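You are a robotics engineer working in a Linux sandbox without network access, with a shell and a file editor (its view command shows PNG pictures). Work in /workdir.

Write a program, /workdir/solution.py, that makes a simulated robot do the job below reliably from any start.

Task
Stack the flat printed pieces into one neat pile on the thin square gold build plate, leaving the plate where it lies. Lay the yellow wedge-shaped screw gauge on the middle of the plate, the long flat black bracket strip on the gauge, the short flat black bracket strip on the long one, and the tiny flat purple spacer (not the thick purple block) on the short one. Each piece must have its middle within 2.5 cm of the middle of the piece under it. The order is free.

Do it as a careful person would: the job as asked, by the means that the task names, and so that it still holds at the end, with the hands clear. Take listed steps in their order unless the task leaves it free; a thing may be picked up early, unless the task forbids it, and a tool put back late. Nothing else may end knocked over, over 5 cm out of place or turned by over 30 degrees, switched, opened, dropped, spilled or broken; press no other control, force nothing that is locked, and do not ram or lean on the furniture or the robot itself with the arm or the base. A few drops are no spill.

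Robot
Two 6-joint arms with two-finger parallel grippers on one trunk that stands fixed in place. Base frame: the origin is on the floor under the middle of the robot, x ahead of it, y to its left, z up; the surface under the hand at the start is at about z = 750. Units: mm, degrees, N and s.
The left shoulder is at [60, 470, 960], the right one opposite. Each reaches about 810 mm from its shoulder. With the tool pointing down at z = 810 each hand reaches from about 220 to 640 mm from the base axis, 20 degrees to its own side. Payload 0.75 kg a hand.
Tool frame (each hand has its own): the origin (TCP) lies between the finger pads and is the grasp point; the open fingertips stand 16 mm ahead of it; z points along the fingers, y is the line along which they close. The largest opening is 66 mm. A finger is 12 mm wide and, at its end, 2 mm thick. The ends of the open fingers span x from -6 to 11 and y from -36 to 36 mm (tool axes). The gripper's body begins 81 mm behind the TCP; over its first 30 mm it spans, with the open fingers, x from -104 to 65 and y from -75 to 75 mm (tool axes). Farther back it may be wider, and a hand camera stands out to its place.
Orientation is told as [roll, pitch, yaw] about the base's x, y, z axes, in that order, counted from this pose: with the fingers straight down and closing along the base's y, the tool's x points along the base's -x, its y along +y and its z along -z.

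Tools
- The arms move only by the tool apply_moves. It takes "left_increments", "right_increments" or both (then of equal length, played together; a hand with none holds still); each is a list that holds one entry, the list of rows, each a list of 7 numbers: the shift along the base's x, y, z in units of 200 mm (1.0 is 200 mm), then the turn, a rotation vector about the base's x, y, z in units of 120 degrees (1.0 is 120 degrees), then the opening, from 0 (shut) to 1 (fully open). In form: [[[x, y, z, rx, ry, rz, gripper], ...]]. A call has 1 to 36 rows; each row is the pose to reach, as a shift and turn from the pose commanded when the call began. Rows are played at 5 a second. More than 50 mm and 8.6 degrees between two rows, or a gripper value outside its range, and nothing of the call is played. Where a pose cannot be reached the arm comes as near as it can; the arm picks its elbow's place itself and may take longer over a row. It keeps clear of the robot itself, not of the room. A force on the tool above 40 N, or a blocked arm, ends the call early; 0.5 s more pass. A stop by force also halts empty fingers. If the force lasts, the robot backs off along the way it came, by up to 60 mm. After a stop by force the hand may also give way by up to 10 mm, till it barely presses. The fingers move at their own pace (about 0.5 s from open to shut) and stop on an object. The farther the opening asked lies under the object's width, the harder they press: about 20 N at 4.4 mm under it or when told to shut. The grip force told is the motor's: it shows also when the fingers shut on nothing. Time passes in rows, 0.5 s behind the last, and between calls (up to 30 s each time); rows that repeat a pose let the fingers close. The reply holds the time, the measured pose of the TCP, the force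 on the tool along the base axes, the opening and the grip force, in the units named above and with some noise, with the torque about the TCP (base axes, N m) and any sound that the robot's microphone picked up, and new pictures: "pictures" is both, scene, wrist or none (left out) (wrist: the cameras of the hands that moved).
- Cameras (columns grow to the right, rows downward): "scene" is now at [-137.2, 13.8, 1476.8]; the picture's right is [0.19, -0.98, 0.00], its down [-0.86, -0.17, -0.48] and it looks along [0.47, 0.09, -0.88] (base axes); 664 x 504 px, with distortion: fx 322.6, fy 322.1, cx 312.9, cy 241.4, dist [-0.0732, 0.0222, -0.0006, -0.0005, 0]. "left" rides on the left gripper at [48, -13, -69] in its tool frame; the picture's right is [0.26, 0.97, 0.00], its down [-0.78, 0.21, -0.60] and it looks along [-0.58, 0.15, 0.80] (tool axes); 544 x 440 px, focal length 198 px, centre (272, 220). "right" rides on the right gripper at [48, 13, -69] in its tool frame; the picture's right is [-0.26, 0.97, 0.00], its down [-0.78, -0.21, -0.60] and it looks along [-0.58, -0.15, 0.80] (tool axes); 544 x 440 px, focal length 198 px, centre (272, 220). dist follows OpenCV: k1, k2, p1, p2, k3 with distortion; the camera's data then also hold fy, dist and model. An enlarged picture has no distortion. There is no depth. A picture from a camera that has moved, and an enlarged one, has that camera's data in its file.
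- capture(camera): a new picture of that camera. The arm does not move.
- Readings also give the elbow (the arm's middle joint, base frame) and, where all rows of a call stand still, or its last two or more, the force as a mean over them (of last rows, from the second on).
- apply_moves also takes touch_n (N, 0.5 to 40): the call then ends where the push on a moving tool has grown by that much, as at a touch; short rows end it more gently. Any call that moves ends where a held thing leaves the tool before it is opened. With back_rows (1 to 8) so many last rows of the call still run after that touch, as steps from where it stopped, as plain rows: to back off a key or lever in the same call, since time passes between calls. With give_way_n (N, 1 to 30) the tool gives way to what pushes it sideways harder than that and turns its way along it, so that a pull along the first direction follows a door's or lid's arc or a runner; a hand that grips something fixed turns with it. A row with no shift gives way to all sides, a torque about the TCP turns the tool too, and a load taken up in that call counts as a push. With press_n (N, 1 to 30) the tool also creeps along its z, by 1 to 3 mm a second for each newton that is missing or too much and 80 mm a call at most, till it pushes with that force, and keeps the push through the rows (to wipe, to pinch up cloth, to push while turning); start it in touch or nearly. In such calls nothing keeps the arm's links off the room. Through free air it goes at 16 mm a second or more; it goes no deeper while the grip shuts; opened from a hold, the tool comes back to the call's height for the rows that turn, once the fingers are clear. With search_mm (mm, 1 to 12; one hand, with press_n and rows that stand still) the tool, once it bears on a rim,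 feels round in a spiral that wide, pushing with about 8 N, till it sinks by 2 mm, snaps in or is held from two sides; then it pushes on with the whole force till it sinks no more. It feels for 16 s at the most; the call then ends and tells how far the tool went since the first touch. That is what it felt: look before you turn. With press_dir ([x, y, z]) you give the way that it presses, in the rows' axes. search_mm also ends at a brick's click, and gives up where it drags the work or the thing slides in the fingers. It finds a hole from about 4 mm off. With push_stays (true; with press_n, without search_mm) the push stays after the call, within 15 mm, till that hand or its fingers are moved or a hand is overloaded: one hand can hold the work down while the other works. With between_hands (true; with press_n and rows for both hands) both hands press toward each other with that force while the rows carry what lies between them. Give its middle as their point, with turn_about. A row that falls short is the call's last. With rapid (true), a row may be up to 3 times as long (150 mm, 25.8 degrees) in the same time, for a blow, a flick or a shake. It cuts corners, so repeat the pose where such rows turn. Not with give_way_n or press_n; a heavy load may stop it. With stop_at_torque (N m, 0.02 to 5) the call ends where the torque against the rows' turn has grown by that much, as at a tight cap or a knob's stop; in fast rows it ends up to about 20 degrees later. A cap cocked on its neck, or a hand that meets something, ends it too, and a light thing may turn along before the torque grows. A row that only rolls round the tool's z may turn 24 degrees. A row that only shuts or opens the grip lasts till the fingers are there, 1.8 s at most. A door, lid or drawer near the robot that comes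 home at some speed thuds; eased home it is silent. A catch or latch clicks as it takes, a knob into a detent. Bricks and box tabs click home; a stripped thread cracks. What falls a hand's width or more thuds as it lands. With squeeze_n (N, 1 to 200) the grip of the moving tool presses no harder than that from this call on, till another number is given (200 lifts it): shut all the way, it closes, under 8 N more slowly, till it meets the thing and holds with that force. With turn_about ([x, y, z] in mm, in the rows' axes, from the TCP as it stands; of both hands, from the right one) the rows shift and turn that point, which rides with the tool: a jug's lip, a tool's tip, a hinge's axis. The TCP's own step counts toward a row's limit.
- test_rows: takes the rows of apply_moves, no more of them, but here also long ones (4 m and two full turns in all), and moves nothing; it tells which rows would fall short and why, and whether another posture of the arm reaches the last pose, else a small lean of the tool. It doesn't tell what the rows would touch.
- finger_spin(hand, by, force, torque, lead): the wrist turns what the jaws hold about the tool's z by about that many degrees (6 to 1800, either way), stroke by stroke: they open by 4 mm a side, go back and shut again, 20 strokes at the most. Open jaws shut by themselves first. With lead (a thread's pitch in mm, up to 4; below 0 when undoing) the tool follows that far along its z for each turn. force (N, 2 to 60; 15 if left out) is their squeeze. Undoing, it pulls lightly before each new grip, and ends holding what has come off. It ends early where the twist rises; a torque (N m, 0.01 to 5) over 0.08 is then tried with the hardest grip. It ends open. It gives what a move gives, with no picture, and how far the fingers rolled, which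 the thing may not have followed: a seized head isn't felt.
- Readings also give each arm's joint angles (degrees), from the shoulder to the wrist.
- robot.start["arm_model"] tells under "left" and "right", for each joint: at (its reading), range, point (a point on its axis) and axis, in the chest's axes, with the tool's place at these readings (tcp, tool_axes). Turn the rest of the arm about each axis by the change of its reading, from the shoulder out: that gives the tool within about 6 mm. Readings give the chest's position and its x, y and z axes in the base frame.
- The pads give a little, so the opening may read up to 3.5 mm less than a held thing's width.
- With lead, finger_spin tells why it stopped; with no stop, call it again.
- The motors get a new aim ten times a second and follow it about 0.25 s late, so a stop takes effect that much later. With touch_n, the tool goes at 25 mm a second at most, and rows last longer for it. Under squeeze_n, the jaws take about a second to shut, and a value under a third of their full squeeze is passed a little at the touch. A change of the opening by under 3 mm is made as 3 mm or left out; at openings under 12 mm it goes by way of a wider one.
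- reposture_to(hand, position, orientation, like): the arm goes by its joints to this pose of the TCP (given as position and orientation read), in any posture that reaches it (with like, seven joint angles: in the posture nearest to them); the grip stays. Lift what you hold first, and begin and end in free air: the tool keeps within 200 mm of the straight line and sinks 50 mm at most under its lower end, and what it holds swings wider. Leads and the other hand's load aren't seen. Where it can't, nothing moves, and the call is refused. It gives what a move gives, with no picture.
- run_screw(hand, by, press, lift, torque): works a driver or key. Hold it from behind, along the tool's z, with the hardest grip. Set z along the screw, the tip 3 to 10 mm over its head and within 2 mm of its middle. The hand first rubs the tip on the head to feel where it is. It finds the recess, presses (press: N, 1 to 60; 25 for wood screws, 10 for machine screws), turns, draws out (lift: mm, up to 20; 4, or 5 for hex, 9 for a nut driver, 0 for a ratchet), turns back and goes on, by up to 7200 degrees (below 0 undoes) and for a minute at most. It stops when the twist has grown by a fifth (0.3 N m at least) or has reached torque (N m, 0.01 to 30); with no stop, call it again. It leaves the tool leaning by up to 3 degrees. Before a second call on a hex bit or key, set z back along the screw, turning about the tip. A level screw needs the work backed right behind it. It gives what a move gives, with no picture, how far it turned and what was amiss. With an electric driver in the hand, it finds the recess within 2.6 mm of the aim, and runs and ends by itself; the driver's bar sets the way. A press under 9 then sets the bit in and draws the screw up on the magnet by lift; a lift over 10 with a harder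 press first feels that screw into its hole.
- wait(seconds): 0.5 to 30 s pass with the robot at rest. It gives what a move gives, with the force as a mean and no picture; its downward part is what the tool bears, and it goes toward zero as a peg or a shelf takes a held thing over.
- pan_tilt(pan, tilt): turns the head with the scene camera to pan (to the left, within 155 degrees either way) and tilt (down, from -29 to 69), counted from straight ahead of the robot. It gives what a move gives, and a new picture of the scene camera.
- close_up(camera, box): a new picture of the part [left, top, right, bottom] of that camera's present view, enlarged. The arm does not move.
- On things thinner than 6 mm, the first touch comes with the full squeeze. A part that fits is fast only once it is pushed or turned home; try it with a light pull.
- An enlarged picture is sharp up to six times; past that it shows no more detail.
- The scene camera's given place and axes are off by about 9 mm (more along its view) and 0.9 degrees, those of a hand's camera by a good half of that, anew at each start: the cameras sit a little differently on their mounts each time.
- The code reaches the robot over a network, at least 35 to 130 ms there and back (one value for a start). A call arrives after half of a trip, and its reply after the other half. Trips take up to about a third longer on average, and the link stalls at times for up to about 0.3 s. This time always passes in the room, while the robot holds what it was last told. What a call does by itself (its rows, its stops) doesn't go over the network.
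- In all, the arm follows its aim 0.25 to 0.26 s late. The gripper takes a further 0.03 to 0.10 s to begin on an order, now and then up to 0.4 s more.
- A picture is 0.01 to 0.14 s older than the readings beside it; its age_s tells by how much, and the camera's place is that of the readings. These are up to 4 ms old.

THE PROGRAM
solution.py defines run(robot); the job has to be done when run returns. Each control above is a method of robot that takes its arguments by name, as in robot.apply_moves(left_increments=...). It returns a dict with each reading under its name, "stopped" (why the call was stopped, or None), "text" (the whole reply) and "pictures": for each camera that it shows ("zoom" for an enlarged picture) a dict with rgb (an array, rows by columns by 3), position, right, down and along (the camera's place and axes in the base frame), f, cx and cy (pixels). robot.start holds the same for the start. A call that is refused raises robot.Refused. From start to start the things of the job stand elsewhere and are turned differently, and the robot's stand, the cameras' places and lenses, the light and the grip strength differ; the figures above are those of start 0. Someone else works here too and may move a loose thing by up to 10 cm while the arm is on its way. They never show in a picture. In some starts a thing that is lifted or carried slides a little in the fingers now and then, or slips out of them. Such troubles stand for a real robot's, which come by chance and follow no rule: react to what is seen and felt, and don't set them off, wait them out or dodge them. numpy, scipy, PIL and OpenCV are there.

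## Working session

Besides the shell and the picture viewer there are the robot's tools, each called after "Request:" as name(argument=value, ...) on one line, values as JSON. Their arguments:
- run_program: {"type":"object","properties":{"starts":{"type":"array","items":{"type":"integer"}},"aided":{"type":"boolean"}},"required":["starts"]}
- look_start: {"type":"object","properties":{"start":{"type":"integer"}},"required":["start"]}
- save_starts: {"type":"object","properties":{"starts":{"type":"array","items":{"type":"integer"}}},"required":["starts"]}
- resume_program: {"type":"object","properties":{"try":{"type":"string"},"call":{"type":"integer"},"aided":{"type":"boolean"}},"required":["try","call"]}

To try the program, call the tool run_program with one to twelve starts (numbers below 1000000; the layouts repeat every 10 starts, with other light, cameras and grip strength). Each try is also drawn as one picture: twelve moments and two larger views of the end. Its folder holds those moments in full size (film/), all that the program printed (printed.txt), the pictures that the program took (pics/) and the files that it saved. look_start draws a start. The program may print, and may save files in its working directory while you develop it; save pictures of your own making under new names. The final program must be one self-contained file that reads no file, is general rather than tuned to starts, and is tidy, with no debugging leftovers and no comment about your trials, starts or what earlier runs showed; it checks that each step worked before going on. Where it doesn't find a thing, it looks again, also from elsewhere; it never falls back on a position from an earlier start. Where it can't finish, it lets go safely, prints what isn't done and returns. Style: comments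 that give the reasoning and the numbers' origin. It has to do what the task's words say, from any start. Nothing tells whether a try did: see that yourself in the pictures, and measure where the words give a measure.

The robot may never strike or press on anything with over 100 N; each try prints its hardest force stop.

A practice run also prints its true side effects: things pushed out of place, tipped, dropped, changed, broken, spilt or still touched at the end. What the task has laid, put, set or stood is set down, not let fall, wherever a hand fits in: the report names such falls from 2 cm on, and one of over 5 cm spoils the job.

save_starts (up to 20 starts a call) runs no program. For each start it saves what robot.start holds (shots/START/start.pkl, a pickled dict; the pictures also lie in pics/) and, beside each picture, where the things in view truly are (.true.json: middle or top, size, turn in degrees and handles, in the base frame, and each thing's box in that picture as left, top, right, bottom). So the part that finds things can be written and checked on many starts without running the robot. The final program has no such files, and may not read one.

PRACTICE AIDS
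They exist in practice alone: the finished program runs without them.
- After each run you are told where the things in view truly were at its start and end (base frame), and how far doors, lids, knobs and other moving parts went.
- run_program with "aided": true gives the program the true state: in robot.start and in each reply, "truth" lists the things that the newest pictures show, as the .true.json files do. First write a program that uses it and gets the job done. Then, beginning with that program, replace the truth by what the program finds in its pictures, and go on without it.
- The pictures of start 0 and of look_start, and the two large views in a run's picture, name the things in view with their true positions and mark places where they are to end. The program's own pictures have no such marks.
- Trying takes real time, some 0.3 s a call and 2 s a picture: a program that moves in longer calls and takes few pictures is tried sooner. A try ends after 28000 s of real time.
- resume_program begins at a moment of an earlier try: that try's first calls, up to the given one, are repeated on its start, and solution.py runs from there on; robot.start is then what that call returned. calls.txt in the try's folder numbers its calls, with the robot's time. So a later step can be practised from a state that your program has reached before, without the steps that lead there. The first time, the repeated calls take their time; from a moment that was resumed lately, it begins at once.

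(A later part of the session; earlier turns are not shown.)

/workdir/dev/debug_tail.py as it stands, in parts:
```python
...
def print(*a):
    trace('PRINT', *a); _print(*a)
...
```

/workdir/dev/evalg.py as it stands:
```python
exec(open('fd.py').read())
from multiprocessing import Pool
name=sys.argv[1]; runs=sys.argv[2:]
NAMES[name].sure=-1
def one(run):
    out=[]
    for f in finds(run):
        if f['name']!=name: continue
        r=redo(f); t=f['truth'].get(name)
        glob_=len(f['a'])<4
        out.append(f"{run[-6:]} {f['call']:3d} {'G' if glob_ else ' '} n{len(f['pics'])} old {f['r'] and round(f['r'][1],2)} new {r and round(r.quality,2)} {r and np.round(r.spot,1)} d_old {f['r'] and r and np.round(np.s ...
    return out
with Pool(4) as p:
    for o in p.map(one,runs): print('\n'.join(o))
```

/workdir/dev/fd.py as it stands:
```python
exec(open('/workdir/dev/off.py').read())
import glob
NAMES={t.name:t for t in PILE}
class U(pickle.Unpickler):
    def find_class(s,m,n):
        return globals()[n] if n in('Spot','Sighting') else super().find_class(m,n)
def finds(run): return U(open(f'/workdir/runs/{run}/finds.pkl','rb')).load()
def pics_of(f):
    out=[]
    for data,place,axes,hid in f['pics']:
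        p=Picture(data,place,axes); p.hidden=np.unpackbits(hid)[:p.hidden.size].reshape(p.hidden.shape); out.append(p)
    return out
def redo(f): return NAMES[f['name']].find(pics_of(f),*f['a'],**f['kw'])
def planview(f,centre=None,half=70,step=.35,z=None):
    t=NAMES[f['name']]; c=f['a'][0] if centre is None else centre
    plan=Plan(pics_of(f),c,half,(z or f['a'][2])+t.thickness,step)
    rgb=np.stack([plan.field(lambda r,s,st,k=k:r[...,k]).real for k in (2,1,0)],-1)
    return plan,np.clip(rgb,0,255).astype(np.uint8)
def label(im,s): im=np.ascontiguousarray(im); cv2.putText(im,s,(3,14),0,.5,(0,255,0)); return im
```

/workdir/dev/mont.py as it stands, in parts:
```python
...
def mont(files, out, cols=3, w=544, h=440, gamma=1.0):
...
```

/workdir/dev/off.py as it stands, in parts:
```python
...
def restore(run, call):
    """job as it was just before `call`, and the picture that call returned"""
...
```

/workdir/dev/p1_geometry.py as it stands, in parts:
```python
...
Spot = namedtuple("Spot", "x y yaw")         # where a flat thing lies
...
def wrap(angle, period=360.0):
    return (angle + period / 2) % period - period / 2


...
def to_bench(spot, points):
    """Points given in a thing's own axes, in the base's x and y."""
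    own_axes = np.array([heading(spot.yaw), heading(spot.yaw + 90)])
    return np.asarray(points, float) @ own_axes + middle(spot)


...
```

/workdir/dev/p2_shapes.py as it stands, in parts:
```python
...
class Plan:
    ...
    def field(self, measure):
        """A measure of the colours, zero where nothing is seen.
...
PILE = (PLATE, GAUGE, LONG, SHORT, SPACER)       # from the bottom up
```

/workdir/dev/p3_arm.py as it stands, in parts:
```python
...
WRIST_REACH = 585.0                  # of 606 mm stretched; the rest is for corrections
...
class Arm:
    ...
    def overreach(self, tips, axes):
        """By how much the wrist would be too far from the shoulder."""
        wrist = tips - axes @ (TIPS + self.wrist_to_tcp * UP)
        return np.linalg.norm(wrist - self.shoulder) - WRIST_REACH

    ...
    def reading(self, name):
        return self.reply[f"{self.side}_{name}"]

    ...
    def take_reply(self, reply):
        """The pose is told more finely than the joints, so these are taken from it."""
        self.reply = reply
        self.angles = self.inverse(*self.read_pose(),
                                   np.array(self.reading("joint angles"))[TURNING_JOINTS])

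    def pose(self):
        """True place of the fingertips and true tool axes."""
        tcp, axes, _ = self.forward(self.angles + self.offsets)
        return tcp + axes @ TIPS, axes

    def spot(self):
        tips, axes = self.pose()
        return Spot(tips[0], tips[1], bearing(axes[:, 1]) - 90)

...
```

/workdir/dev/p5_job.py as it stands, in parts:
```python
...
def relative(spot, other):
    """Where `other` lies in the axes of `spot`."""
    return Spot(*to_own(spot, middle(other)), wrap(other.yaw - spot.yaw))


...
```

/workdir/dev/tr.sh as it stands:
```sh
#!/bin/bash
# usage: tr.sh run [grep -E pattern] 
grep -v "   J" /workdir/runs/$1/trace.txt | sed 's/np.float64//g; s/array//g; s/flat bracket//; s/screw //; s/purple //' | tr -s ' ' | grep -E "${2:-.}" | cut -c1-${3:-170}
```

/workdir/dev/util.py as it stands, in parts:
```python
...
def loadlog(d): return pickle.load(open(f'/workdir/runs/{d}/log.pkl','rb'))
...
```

```bash
cd /workdir/dev; ./tr.sh 012_start8 "shut|PRINT|hold|TRUTH gauge|grip|again gauge 12|eased|Error" 130 | tail -90
```

```text
[105] TRUTH gauge [355.0, 118.0, 772.0] -91.0 1 [770.0, 774.0]
[105] hold 29.6 [345.8 111.2 770.1]
[106] TRUTH gauge [326.0, 149.0, 771.0] -91.0 0 [769.0, 773.0]
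[106] hold 29.6 [316.6 142.5 769.4]
[107] TRUTH gauge [325.0, 149.0, 772.0] -91.0 1 [770.0, 774.0]
[107] hold 29.6 [315.7 142.5 770.4]
[108] TRUTH gauge [329.0, 145.0, 776.0] -91.0 0 [774.0, 778.0]
[109] TRUTH gauge [327.0, 149.0, 765.0] -91.0 0 [763.0, 767.0]
[110] TRUTH gauge [327.0, 148.0, 761.0] -91.0 0 [759.0, 763.0]
[111] TRUTH gauge [326.0, 150.0, 757.0] -91.0 1 [755.0, 759.0]
[112] TRUTH gauge [328.0, 148.0, 756.0] -91.0 0 [755.0, 758.0]
[114] TRUTH gauge [329.0, 148.0, 756.0] -91.0 0 [754.0, 757.0]
[115] TRUTH gauge [328.0, 148.0, 754.0] -91.0 0 [752.0, 755.0]
[116] TRUTH gauge [328.0, 147.0, 753.0] -91.0 0 [752.0, 755.0]
[117] TRUTH gauge [328.0, 147.0, 752.0] -91.0 0 [750.0, 754.0]
[118] TRUTH gauge [329.0, 147.0, 752.0] -91.0 0 [750.0, 753.0]
[122] TRUTH gauge [329.0, 146.0, 752.0] -91.0 0 [750.0, 754.0]
[123] TRUTH gauge [330.0, 145.0, 754.0] -91.0 1 [752.0, 757.0]
[123] eased [ 2.7 -2.8 3.1] 29.6
[124] TRUTH gauge [330.0, 145.0, 751.0] -91.0 0 [750.0, 753.0]
[126] PRINT ok 2
[126] grip gauge left [ 0.7 -4.3 189. ] ((28.75), 6.0, 21, (-27.967322756621343))
[128] grip gauge left [ 0.7 -4.3 189. ] ((28.75), 6.0, 21, (-27.967322756621343))
[130] again gauge 12 [326. 140.2 -91.9] 747.6 -> (([326.3, 140.5, -91.8]), (0.85))
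[141] shut 12 35.0 9.9 288.6 [-0.1 2.3 0.5]
[143] TRUTH gauge [331.0, 145.0, 752.0] -91.0 0 [750.0, 753.0]
[145] TRUTH gauge [331.0, 144.0, 753.0] -91.0 0 [752.0, 755.0]
[146] TRUTH gauge [331.0, 143.0, 770.0] -91.0 1 [768.0, 772.0]
[146] hold 29.3 [321.2 139.4 768. ]
[147] TRUTH gauge [361.0, 112.0, 771.0] -91.0 1 [769.0, 773.0]
[147] hold 28.9 [351.4 108.7 769.5]
[148] TRUTH gauge [332.0, 143.0, 770.0] -90.0 1 [768.0, 772.0]
[148] hold 28.9 [322.6 139.7 768.4]
[149] TRUTH gauge [361.0, 112.0, 771.0] -91.0 1 [768.0, 774.0]
[149] hold 28.9 [351.4 108.2 769.3]
[150] TRUTH gauge [332.0, 143.0, 770.0] -90.0 0 [768.0, 772.0]
[150] hold 28.9 [322.2 139.2 768.6]
[151] TRUTH gauge [331.0, 143.0, 771.0] -90.0 0 [769.0, 773.0]
[151] hold 28.9 [321.2 139.2 769.7]
[152] TRUTH gauge [332.0, 143.0, 772.0] -91.0 0 [770.0, 774.0]
[153] TRUTH gauge [332.0, 143.0, 765.0] -90.0 1 [763.0, 767.0]
[154] TRUTH gauge [332.0, 144.0, 761.0] -90.0 0 [759.0, 762.0]
[155] TRUTH gauge [332.0, 144.0, 758.0] -90.0 0 [756.0, 759.0]
[156] TRUTH gauge [333.0, 142.0, 756.0] -90.0 1 [753.0, 758.0]
[157] TRUTH gauge [333.0, 142.0, 755.0] -90.0 1 [753.0, 758.0]
[158] TRUTH gauge [333.0, 142.0, 754.0] -90.0 1 [752.0, 756.0]
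[159] TRUTH gauge [333.0, 142.0, 753.0] -90.0 1 [751.0, 755.0]
[160] TRUTH gauge [333.0, 142.0, 752.0] -90.0 1 [750.0, 754.0]
[161] TRUTH gauge [333.0, 142.0, 752.0] -90.0 0 [750.0, 753.0]
[164] TRUTH gauge [333.0, 143.0, 752.0] -90.0 0 [750.0, 754.0]
[165] TRUTH gauge [333.0, 142.0, 752.0] -90.0 0 [750.0, 753.0]
[166] TRUTH gauge [333.0, 143.0, 752.0] -90.0 0 [751.0, 754.0]
[166] eased [ 1.1 -0.7 1. ] 28.9
[167] TRUTH gauge [333.0, 142.0, 751.0] -90.0 0 [750.0, 753.0]
[169] PRINT ok 3
[169] grip gauge left [ 0.7 -4.3 189. ] ((28.75), 6.0, 21, (-27.967322756621343))
[171] grip gauge left [ 0.7 -4.3 189. ] ((28.75), 6.0, 21, (-27.967322756621343))
[173] again gauge 12 [329.2 137.4 -90.7] 747.6 -> (([329. , 137.2, -90.4]), (0.84))
[183] shut 6 40.7 4.8 347.8 [-0.3 1.1 0.4]
[185] TRUTH gauge [334.0, 142.0, 752.0] -90.0 0 [750.0, 753.0]
[186] TRUTH gauge [334.0, 142.0, 752.0] -90.0 0 [751.0, 754.0]
[187] TRUTH gauge [335.0, 141.0, 772.0] -90.0 0 [770.0, 774.0]
[187] hold 30.0 [325.3 135.9 770.3]
[188] TRUTH gauge [364.0, 111.0, 771.0] -90.0 1 [769.0, 774.0]
[188] hold 29.6 [354.4 106. 769.9]
[189] TRUTH gauge [335.0, 142.0, 771.0] -90.0 0 [769.0, 773.0]
[189] hold 30.0 [325.4 136.8 769.6]
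[190] TRUTH gauge [365.0, 111.0, 771.0] -90.0 1 [769.0, 773.0]
[190] hold 29.6 [354.9 105.9 769.9]
[191] TRUTH gauge [336.0, 142.0, 771.0] -90.0 0 [769.0, 772.0]
[191] hold 30.0 [326.4 136.7 769.1]
[192] TRUTH gauge [335.0, 142.0, 772.0] -90.0 0 [770.0, 773.0]
[192] hold 30.0 [325.8 136.7 770.6]
[193] TRUTH gauge [335.0, 142.0, 771.0] -90.0 0 [769.0, 773.0]
[194] TRUTH gauge [334.0, 140.0, 768.0] -90.0 1 [766.0, 771.0]
[195] TRUTH gauge [333.0, 143.0, 760.0] -90.0 0 [759.0, 762.0]
[196] TRUTH gauge [335.0, 142.0, 758.0] -90.0 0 [757.0, 760.0]
[197] TRUTH gauge [334.0, 141.0, 754.0] -90.0 1 [752.0, 756.0]
[198] TRUTH gauge [335.0, 141.0, 754.0] -90.0 1 [752.0, 756.0]
[200] TRUTH gauge [335.0, 140.0, 753.0] -90.0 1 [751.0, 756.0]
[201] TRUTH gauge [335.0, 140.0, 753.0] -90.0 1 [751.0, 755.0]
[202] TRUTH gauge [335.0, 140.0, 752.0] -90.0 0 [750.0, 754.0]
[203] TRUTH gauge [335.0, 140.0, 751.0] -90.0 0 [750.0, 753.0]
[205] TRUTH gauge [335.0, 140.0, 752.0] -90.0 0 [750.0, 753.0]
[206] TRUTH gauge [336.0, 139.0, 752.0] -90.0 0 [750.0, 753.0]
[208] TRUTH gauge [336.0, 139.0, 752.0] -90.0 0 [750.0, 754.0]
[209] TRUTH gauge [336.0, 138.0, 753.0] -90.0 0 [752.0, 755.0]
[209] eased [ 1.4 -3.7 2.2] 30.0
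[210] TRUTH gauge [336.0, 138.0, 751.0] -90.0 0 [750.0, 753.0]
[212] PRINT ok 4
```

```bash
cd /workdir/dev; ./tr.sh 012_start8 "shut|hold|eased|PRINT" 130 | awk '{printf "%s %s %s %s %s | ", $2,$3,$4,($2=="eased"?$5:""),($2=="eased"?$6:"")} /PRINT/{print ""}'; ./tr.sh 012_start8 "ready|touch|liftoff|down" 100 | head -48; ./tr.sh 010_start2 "TRUTH long|again long|PRINT" 130 | head
```

```text
shut 200 28.1   | hold 28.1 [313.8   | hold 28.1 [342.2   | hold 28.1 [311.7   | hold 28.1 [341.8   | hold 28.1 [312.6   | hold 28.1 [311.7   | eased [ 0.1 -2.4 1. | PRINT ok 0   | 
shut 12 29.3   | hold 29.3 [315.7   | hold 29.3 [346.5   | hold 29.3 [317.2   | hold 29.3 [346.1   | hold 29.3 [316.9   | hold 29.3 [316.1   | eased [-1.5 1.1 1.1] 29.3 | PRINT ok 1   | 
shut 200 29.6   | hold 29.6 [317.1   | hold 29.6 [346.1   | hold 29.6 [317.3   | hold 29.6 [345.8   | hold 29.6 [316.6   | hold 29.6 [315.7   | eased [ 2.7 -2.8 3.1] | PRINT ok 2   | 
shut 12 35.0   | hold 29.3 [321.2   | hold 28.9 [351.4   | hold 28.9 [322.6   | hold 28.9 [351.4   | hold 28.9 [322.2   | hold 28.9 [321.2   | eased [ 1.1 -0.7 1. | PRINT ok 3   | 
shut 6 40.7   | hold 30.0 [325.3   | hold 29.6 [354.4   | hold 30.0 [325.4   | hold 29.6 [354.9   | hold 30.0 [326.4   | hold 30.0 [325.8   | eased [ 1.4 -3.7 2.2] | PRINT ok 4   | 
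[7] down [ 0.2 0.4 13.8] [-8.3, 13.2, 4.5]
[8] down [ 0.5 -0. 9.8] [-6.1, 10.2, 4.5]
[9] down [ 1.3 -1.5 7.5] [-2.1, 4.1, 3.1]
[10] down [-0.6 -0.9 6. ] [2.7, -3.9, 2.2]
[11] down [-0.9 2.5 2.5] [-9.3, 12.7, 2.9]
[12] ready [-0.8 2.3 2.5] [-7.4, 11.6, 2.9]
[13] touch left [-0.7 2.3 2.1] 0.4 [-5.3, 8.1, 3.8] [0.6 0.2 0.1]
[14] touch left [-0.8 2.6 0.6] 1.5 [-9.6, 14.1, 5.8] [0.7 0.3 0.2]
[15] touch left [-0.6 2.6 0.4] 0.12 [-10.1, 14.7, 8.2] [0.9 0.1 0.3]
[17] liftoff -0.1
[18] liftoff 0.31
[19] liftoff 0.82
[27] down [ 1.2 -1.3 14. ] [2.4, -4.3, 4.1]
[28] down [-0.3 1.5 9.7] [3.4, -3.7, 4.4]
[29] down [0.1 1.5 6.9] [-2.1, 4.0, 4.4]
[30] down [-0. -0.5 5.3] [-3.9, 6.9, 4.6]
[31] ready [-0. -0.6 5.3] [-4.4, 6.1, 5.0]
[32] touch left [-0.3 -0.5 4. ] 1.31 [-5.3, 8.7, 4.8] [-0. -0.1 -0.2]
[33] touch left [-0.2 -0.7 2.9] 1.1 [-4.9, 8.0, 4.8] [-0. -0.1 -0.2]
[34] touch left [-0.6 -0.5 1.5] 1.39 [-5.5, 8.3, 4.6] [-0. -0. -0.3]
[35] touch left [-0.5 -0.7 1.1] 0.4 [-3.7, 8.2, 5.7] [-0. -0. -0.3]
[36] touch left [-0. -0.7 0.6] 0.5 [-5.9, 9.4, 7.7] [-0. -0. -0.3]
[37] touch left [ 0.1 -0.9 0.6] 0.0 [-5.7, 9.0, 8.0] [-0. -0. -0.3]
[38] touch left [ 0.2 -1. 0.6] 0.01 [-7.2, 10.2, 10.8] [-0. -0.1 -0.2]
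[39] liftoff -0.09
[40] liftoff 0.11
[41] liftoff 0.42
[49] down [ 0.3 -0.6 14. ] [-5.4, 9.5, 5.5]
[50] down [-0.8 -0.9 8.6] [-8.9, 11.7, 3.4]
[51] down [ 1.3 -0.4 6.9] [-2.2, 3.7, 4.5]
[52] down [-0.5 0.5 3.5] [-1.6, 4.5, 3.3]
[53] ready [-0.6 0.6 3.3] [-0.7, 1.3, 3.3]
[54] touch left [-0.7 0.6 3. ] 0.3 [-0.6, 0.2, 3.7] [ 0.2 0.4 -0.2]
[55] touch left [-1.1 1.4 1.2] 1.8 [-1.3, 4.0, 4.0] [ 0.4 0.5 -0.1]
[56] touch left [-1.3 1.6 0.9] 0.3 [-0.7, 0.3, 7.4] [ 0.4 0.5 -0.2]
[58] liftoff -0.08
[59] liftoff -0.37
[60] liftoff 1.54
[68] down [-0.8 -1.4 12.8] [-4.3, 7.6, 4.4]
[69] down [ 0.4 0.5 10.1] [-6.9, 10.2, 3.1]
[70] down [ 0.8 -1.5 8.6] [1.0, -1.3, 4.2]
[71] down [-0.8 -0.1 4.7] [1.0, 0.6, 4.2]
[72] ready [-0.9 0.2 4.4] [0.4, 0.3, 4.5]
[73] touch left [-0.7 0.1 3.6] 0.89 [0.3, -2.8, 4.9] [0. 0.2 0.1]
[74] touch left [-1.1 0.3 2.1] 1.5 [1.5, -1.5, 5.4] [0. 0.2 0.1]
[75] touch left [-0.9 0.2 1.1] 1.0 [0.8, -2.5, 4.9] [0. 0.2 0.1]
[76] touch left [-0.9 0.4 0.7] 0.4 [0.8, -0.5, 6.8] [0. 0.2 0.1]
[77] touch left [-0.9 0.4 0.6] 0.0 [-0.9, -0.3, 8.1] [0. 0.1 0.2]
[1] TRUTH long [336.0, -177.0, 751.0] 0.0 0 [750.0, 752.0]
[45] again long 12 [ 336.9 -178.3 -0.3] 750.2 -> (([ 336.8, -178.2, -0.4]), (0.88))
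[86] again long 25 [ 336.8 -178.2 -0.4] 750.2 -> (([ 335.6, -178.7, -0.4]), (0.77))
[88] again long 12 [ 335.6 -178.7 -0.4] 750.2 -> (([ 335.6, -179. , -0.3]), (0.57))
[99] TRUTH long [336.0, -179.0, 752.0] 0.0 0 [750.0, 753.0]
[100] TRUTH long [336.0, -178.0, 752.0] 0.0 0 [750.0, 753.0]
[101] TRUTH long [337.0, -178.0, 752.0] 0.0 0 [750.0, 753.0]
[102] TRUTH long [336.0, -178.0, 752.0] 0.0 0 [751.0, 753.0]
[103] TRUTH long [335.0, -177.0, 780.0] 0.0 0 [778.0, 781.0]
[104] TRUTH long [317.0, -89.0, 781.0] -13.0 1 [779.0, 782.0]
```

```bash
cd /workdir/dev; ./tr.sh 010_start2 "again|in hand|PRINT|anywhere" 130 | tail -32; time python3 evalg.py "long flat bracket" 010_start1 010_start2 010_start7 | grep -v " n6 " | cut -c1-130
```

```text
[86] again long 25 [ 336.8 -178.2 -0.4] 750.2 -> (([ 335.6, -178.7, -0.4]), (0.77))
[88] again long 12 [ 335.6 -178.7 -0.4] 750.2 -> (([ 335.6, -179. , -0.3]), (0.57))
[105] in hand (([-2.1, -7.3, -8.2]), (0.35))
[105] again gauge 15 [317.9 -56.7 -22.8] 751.2 -> (([323.4, -57.2, -22.2]), (0.95))
[126] again long 15 [323.4 -57.2 -13.2] 754.2 -> (([327.4, -47.9, -4.9]), (0.56))
[131] again short 25 [365.1 74.3 -0.5] 750.2 -> (([365.2, 74. , -0.4]), (0.86))
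[133] again short 12 [365.2 74. -0.4] 750.2 -> (([365.2, 74.2, -0.2]), (0.83))
[151] in hand (([-2. , 0.3, 0.5]), (0.65))
[151] again long 15 [327.4 -47.9 -4.9] 754.2 -> None
[151] PRINT Taking a new look: the long is not where it was.
[176] anywhere short (([362.9, 74. , 0. ]), (0.85))
[176] again spacer 12 [ 408.9 -319.6 35.5] 750.2 -> (([ 408.9, -319.6, 35.8]), 0.93)
[176] again long 12 [327.4 -47.9 -4.9] 754.2 -> (([327.4, -47.5, -4.8]), (0.52))
[176] again gauge 12 [323.4 -57.2 -22.2] 751.2 -> None
[176] again gold build plate 12 [319.3 -57.5 165.4] 750.2 -> (([319.8, -57.4, 167.2]), (0.93))
[176] again short 12 [362.9 74. 0. ] 750.2 -> (([362.8, 73.8, 0.2]), (0.86))
[178] again short 25 [362.8 73.8 0.2] 750.2 -> (([363. , 73.7, 0.1]), (0.87))
[180] again short 12 [363. 73.7 0.1] 750.2 -> (([363. , 73.8, 0.2]), (0.76))
[197] in hand (([ 2.1, 0. , -0.1]), (0.52))
[197] again long 15 [327.4 -47.5 -4.8] 754.2 -> (([327.9, -47.7, -4.8]), (0.43))
[215] again short 15 [327.9 -47.7 -4.8] 756.2 -> (([326.1, -46.6, -5.1]), (0.49))
[220] again spacer 25 [ 408.9 -319.6 35.8] 750.2 -> (([ 406.9, -320.9, 35.6]), 0.98)
[222] again spacer 12 [ 406.9 -320.9 35.6] 750.2 -> (([ 407.2, -320.7, 35.6]), 0.95)
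[238] in hand None
[238] again short 15 [326.1 -46.6 -5.1] 756.2 -> (([324.6, -45.8, -5.4]), (0.4))
[254] again spacer 15 [324.6 -45.8 -5.4] 758.2 -> (([325.2, -46. , -5.5]), 0.94)
[265] again spacer 12 [325.2 -46. -5.5] 758.2 -> (([325.3, -45.6, -5.4]), 0.87)
[265] again short 12 [324.6 -45.8 -5.4] 756.2 -> None
[265] again long 12 [327.9 -47.7 -4.8] 754.2 -> (([328.2, -47.9, -5. ]), (0.4))
[265] again gauge 12 [323.4 -57.2 -22.2] 751.2 -> None
[265] again gold build plate 12 [319.8 -57.4 167.2] 750.2 -> (([319.5, -57.3, 167.2]), (0.93))
[265] PRINT The pile is complete.
start1 126   n1 old 0.77 new 0.77 [ 405.8 -172.9   -0.1] d_old [0. 0. 0.] truth ([402.0, -170.0, 751.0], 0.0)
start1 128   n1 old 0.61 new 0.61 [ 406.2 -173.    -0.1] d_old [0. 0. 0.] truth ([402.0, -170.0, 751.0], 0.0)
start1 146   n1 old 0.64 new 0.64 [ 330.1 -106.6   -9.3] d_old [0. 0. 0.] truth ([326.0, -104.0, 780.0], -9.0)
start1 165   n1 old 0.52 new 0.52 [334.  -72.5  -9.6] d_old [0. 0. 0.] truth ([330.0, -70.0, 755.0], -9.0)
start2  86   n1 old 0.77 new 0.77 [ 335.6 -178.7   -0.4] d_old [0. 0. 0.] truth ([336.0, -177.0, 751.0], 0.0)
start2  88   n1 old 0.57 new 0.57 [ 335.6 -179.    -0.3] d_old [0. 0. 0.] truth ([336.0, -177.0, 751.0], 0.0)
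start2 105   n1 old 0.35 new 0.35 [315.3 -97.1 -21.9] d_old [0. 0. 0.] truth ([317.0, -89.0, 781.0], -13.0)
start2 126   n1 old 0.56 new 0.56 [327.4 -47.9  -4.9] d_old [0. 0. 0.] truth ([326.0, -47.0, 755.0], -4.0)
start2 151   n1 old None new 0.22 [319.4 -46.   -2.6] d_old None truth ([326.0, -47.0, 755.0], -4.0)
start2 197   n1 old 0.43 new 0.43 [327.9 -47.7  -4.8] d_old [0. 0. 0.] truth ([326.0, -47.0, 755.0], -4.0)
start7  96   n1 old 0.74 new 0.74 [ 335.9 -284.1    0.6] d_old [0. 0. 0.] truth ([338.0, -286.0, 751.0], 0.0)
start7  98   n1 old 0.58 new 0.58 [ 335.6 -284.3    0.5] d_old [0. 0. 0.] truth ([338.0, -286.0, 751.0], 0.0)
start7 125   n1 old 0.72 new 0.72 [ 316.1 -115.8  -18.6] d_old [0. 0. 0.] truth ([320.0, -118.0, 752.0], -19.0)
start7 127   n1 old 0.7 new 0.7 [ 316.9 -116.1  -18.5] d_old [0. 0. 0.] truth ([320.0, -118.0, 752.0], -19.0)
start7 142   n1 old 0.73 new 0.73 [313.8 -48.1 -22. ] d_old [0. 0. 0.] truth ([319.0, -50.0, 780.0], -22.0)
start7 163   n1 old 0.56 new 0.56 [319.6 -21.4 -22.3] d_old [0. 0. 0.] truth ([325.0, -23.0, 755.0], -23.0)
start7 212   n1 old 0.52 new 0.52 [320.3 -21.  -22. ] d_old [0. 0. 0.] truth ([325.0, -23.0, 755.0], -23.0)
real	0m21.619s
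user	0m36.273s
sys	0m1.059s
```

```bash
cd /workdir/dev; cat > t.py <<'E'
exec(open('fd.py').read())
F=finds('010_start2')
ims=[]
def show(call,name,k=0,half=75):
    f=[f for f in F if f['call']==call and f['name'].startswith(name)][k]; t=NAMES[f['name']]
    plan,rgb=planview(f,half=half)
    rgb=(255*(rgb/255)**.6).astype(np.uint8)
    g=plan.field(edge_directions)
    hsv=np.stack([(np.angle(g)%(2*np.pi))*90/np.pi,np.full(g.shape,255),np.abs(g)*255],-1).astype(np.uint8)
    e=cv2.cvtColor(hsv,cv2.COLOR_HSV2BGR)
    for p in (to_bench(Spot(*f['a'][0],f['a'][3]),t.outline)-plan.origin)/plan.step: cv2.circle(rgb,tuple(int(v) for v in p),3,(0,0,255),-1)
    ims.extend([label(rgb,f'{call} {name}'),e])
show(105,'long'); show(151,'long'); show(197,'long'); show(238,'short',half=45); show(265,'short',half=45); show(215,'short',half=45)
mont(ims,'/workdir/dev/m.png',4,430,430)
E
python3 t.py
```

```text
(no output)
```

View /workdir/dev/m.png

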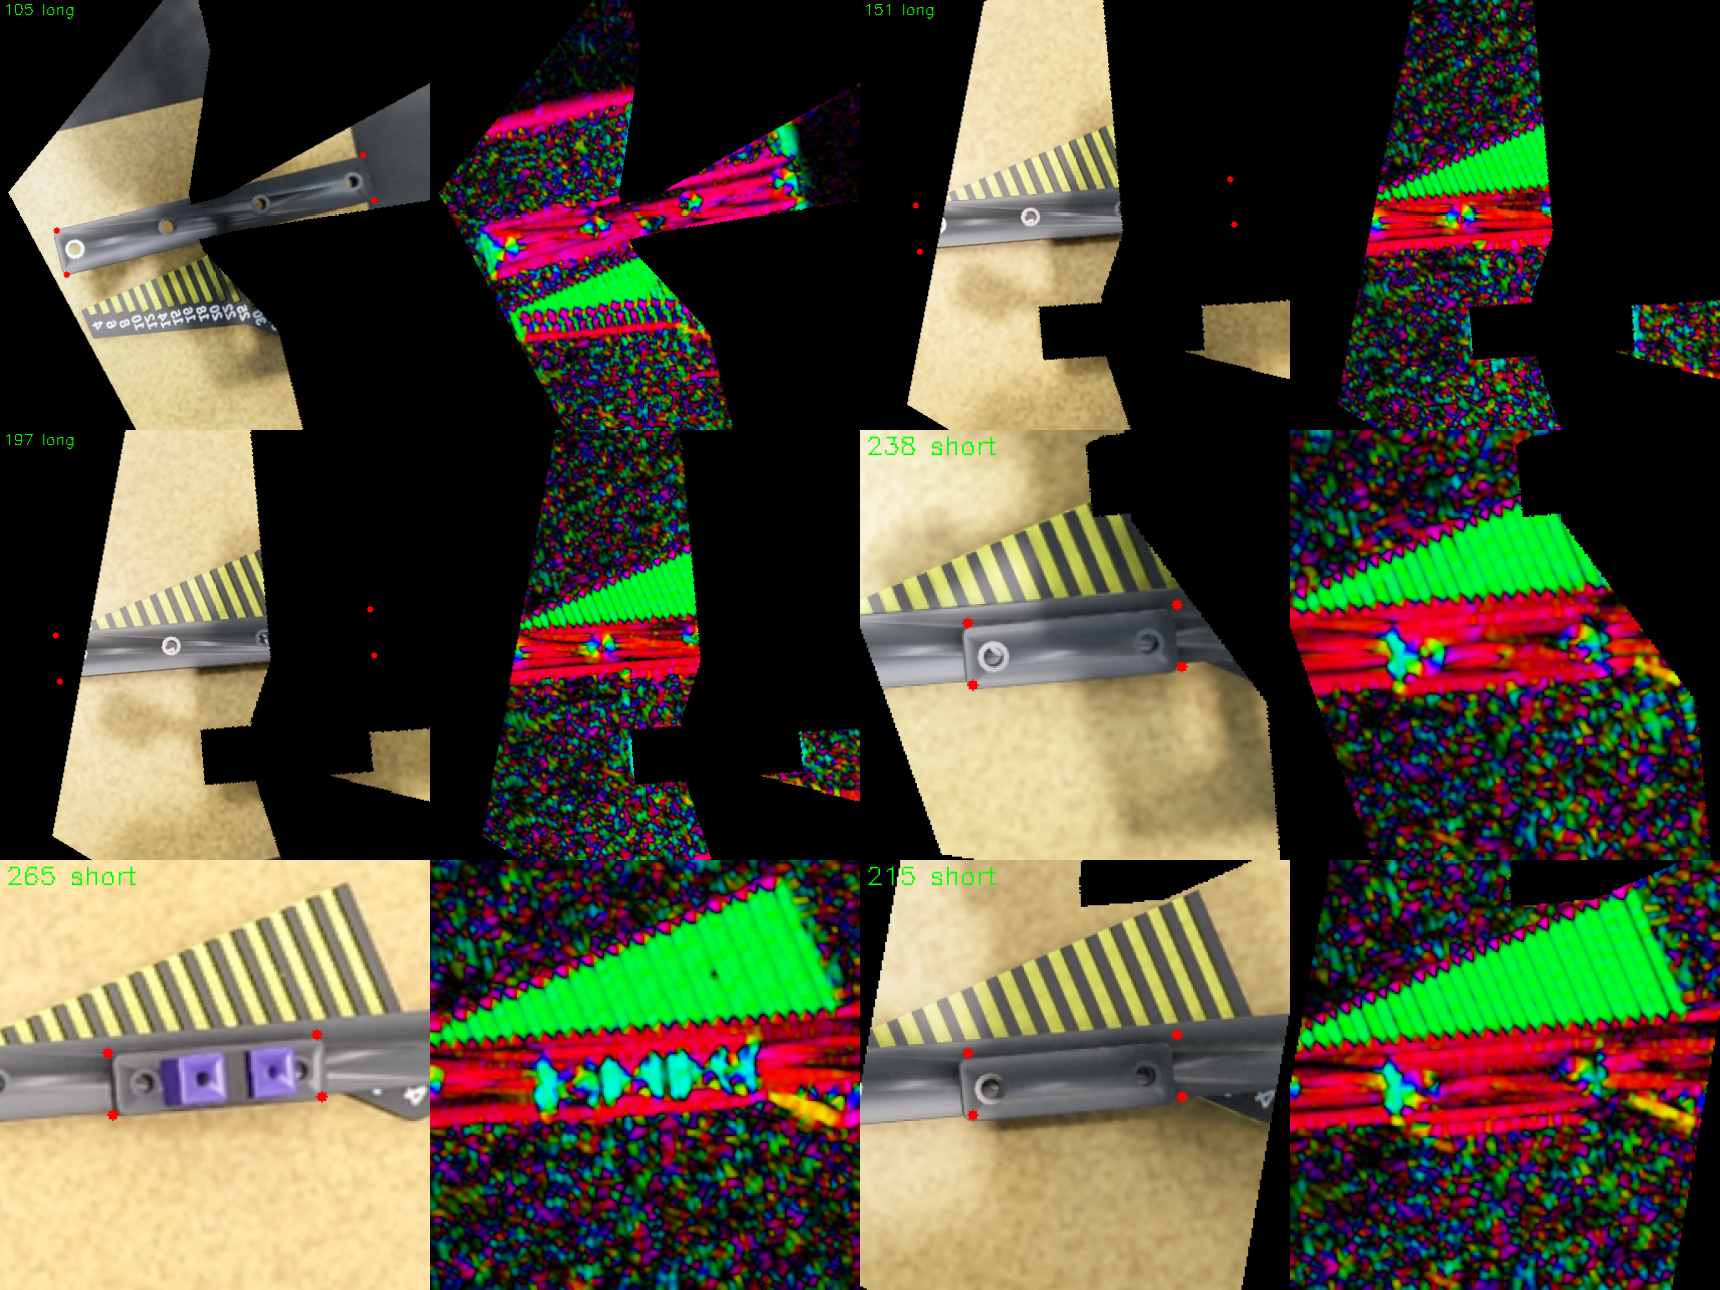

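```bash
cd /workdir/dev; cat > slides.py <<'E'
exec(open('off.py').read())
for run in sys.argv[1:]:
    try: job,_,log=restore(run,len(loadlog(run))-1)
    except Exception as e: print(run,e); continue
    cur={}
    for i,(n,kw,r) in enumerate(log):
        if 'clock' not in r or not r.get('truth'): continue
        T=r['truth']; T=T.get('things',T) if isinstance(T,dict) else T
        for a in job.arms:
            a.take_reply(r); h=a.spot(); held=None
            if a.reading('grasp_force')>4 and a.reading('gripper_width')>4:
                for x in T:
                    if x['name'] in [p.name for p in PILE[1:]] and np.linalg.norm(np.array(x['centre'])-a.pose()[0])<30 and abs(x['centre'][2]-a.pose()[0][2])<9 and (held is None or a.side in cur and cur[a.side][0]==x['name']): held=x
            if held:
                rel=relative(h,Spot(*held['centre'][:2],held['yaw'])); cur.setdefault(a.side,[held['name'],i,[]])[2].append([*rel,held['tilt']])
            elif a.side in cur:
                nm,i0,R=cur.pop(a.side); R=np.array(R); R[:,2]=wrap(R[:,2]-R[0,2]); 
                print(run,nm[:6],i0,i,'x range',np.round(np.ptp(R[:,0]),1),'y',np.round(np.ptp(R[:,1]),1),'yaw',np.round(np.ptp(R[:,2]),1),'tilt',R[:,3].max(),'LEFT' if any('left the tool' in (log[k][2].get('stopped') or '') for k in range(i0,i+1)) else '')
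E
python3 slides.py 009_start0 009_start5 010_start7 010_start2 010_start1 008_start0 007_start0 007_start5 006_start3 2>&1 | cut -c1-120
```

```text
009_start0 screw  55 71 x range 3.2 y 2.2 yaw 1.1 tilt 1.0 
009_start0 long f 92 96 x range 0.5 y 1.7 yaw 0.3 tilt 2.0 LEFT
009_start5 screw  54 73 x range 4.6 y 8.7 yaw 3.1 tilt 3.0 
009_start5 long f 91 107 x range 1.1 y 1.3 yaw 0.5 tilt 1.0 
009_start5 short  135 150 x range 1.0 y 1.6 yaw 0.6 tilt 1.0 
009_start5 purple 171 186 x range 1.2 y 1.1 yaw 0.8 tilt 1.0 
010_start7 screw  58 80 x range 3.5 y 5.5 yaw 0.6 tilt 1.0 
010_start7 long f 108 112 x range 0.6 y 1.1 yaw 0.5 tilt 1.0 LEFT
010_start7 long f 136 160 x range 1.8 y 1.6 yaw 0.6 tilt 1.0 
010_start7 short  179 182 x range 0.8 y 0.8 yaw 0.2 tilt 0.0 LEFT
010_start7 short  207 226 x range 1.5 y 2.2 yaw 0.9 tilt 1.0 
010_start7 purple 247 265 x range 4.3 y 5.2 yaw 0.6 tilt 1.0 
010_start2 screw  59 78 x range 1.1 y 3.8 yaw 1.4 tilt 1.0 
010_start2 long f 99 123 x range 2.8 y 1.1 yaw 0.8 tilt 1.0 
010_start2 short  146 164 x range 1.0 y 1.3 yaw 0.9 tilt 2.0 
010_start2 short  191 212 x range 0.9 y 1.1 yaw 1.1 tilt 1.0 
010_start2 purple 233 251 x range 6.2 y 1.2 yaw 0.5 tilt 1.0 
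010_start1 screw  95 110 x range 3.0 y 3.1 yaw 0.8 tilt 1.0 
010_start1 long f 141 162 x range 0.9 y 1.9 yaw 0.4 tilt 1.0 
010_start1 screw  210 213 x range 1.4 y 0.9 yaw 0.1 tilt 0.0 
007_start0 screw  52 67 x range 4.2 y 2.5 yaw 1.5 tilt 1.0 
007_start0 screw  93 107 x range 3.9 y 2.4 yaw 0.8 tilt 1.0 
007_start0 screw  132 146 x range 4.4 y 3.2 yaw 4.5 tilt 1.0 
007_start5 -1
006_start3 screw  54 72 x range 1.0 y 1.0 yaw 1.0 tilt 1.0 
006_start3 screw  91 111 x range 3.3 y 1.1 yaw 3.1 tilt 3.0 
006_start3 screw  132 133 x range 0.0 y 0.0 yaw 0.0 tilt 0.0 LEFT
006_start3 screw  158 177 x range 0.9 y 1.2 yaw 0.9 tilt 1.0 
006_start3 screw  196 213 x range 1.0 y 1.5 yaw 1.0 tilt 1.0 
006_start3 screw  230 249 x range 1.1 y 1.3 yaw 1.0 tilt 1.0 
```

```bash
cd /workdir/dev; cat > t2.py <<'E'
exec(open('off.py').read())
bins=[0,500,540,560,570,578,586,620]
for run in ['009_start0','009_start5','010_start1','010_start2','010_start7','010_start8','012_start8']:
    job,_,log=restore(run,len(loadlog(run))-1); D=[]
    for i,(n,kw,r) in enumerate(log):
        for a in job.arms:
            if n=='apply_moves' and f'{a.side}_increments' in kw:
                a.take_reply(r); D.append((a.overreach(*a.pose())+WRIST_REACH,np.linalg.norm(a.reading('ft_force'))))
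    D=np.array(D); k=np.digitize(D[:,0],bins)
    print(run,*[f"<{bins[b]}: n{(k==b).sum()} max {D[k==b,1].max():.0f}" for b in range(1,len(bins)) if (k==b).any()],sep=' | ')
E
python3 t2.py
```

```text
009_start0 | <500: n69 max 18 | <540: n16 max 24 | <560: n18 max 27 | <570: n2 max 26 | <586: n6 max 33
009_start5 | <500: n81 max 20 | <540: n16 max 24 | <560: n2 max 22 | <570: n63 max 27 | <578: n7 max 29 | <586: n5 max 33
010_start1 | <500: n116 max 21 | <540: n6 max 23 | <560: n3 max 7 | <586: n9 max 36 | <620: n11 max 33
010_start2 | <500: n97 max 20 | <540: n61 max 22 | <560: n3 max 20 | <570: n3 max 26 | <578: n14 max 26 | <586: n25 max 32 | <620: n1 max 30
010_start7 | <500: n113 max 19 | <540: n41 max 23 | <560: n43 max 29 | <570: n1 max 9 | <586: n4 max 34
010_start8 | <500: n84 max 20 | <578: n4 max 20 | <586: n12 max 32 | <620: n1 max 9
012_start8 | <500: n187 max 21 | <540: n10 max 22
```

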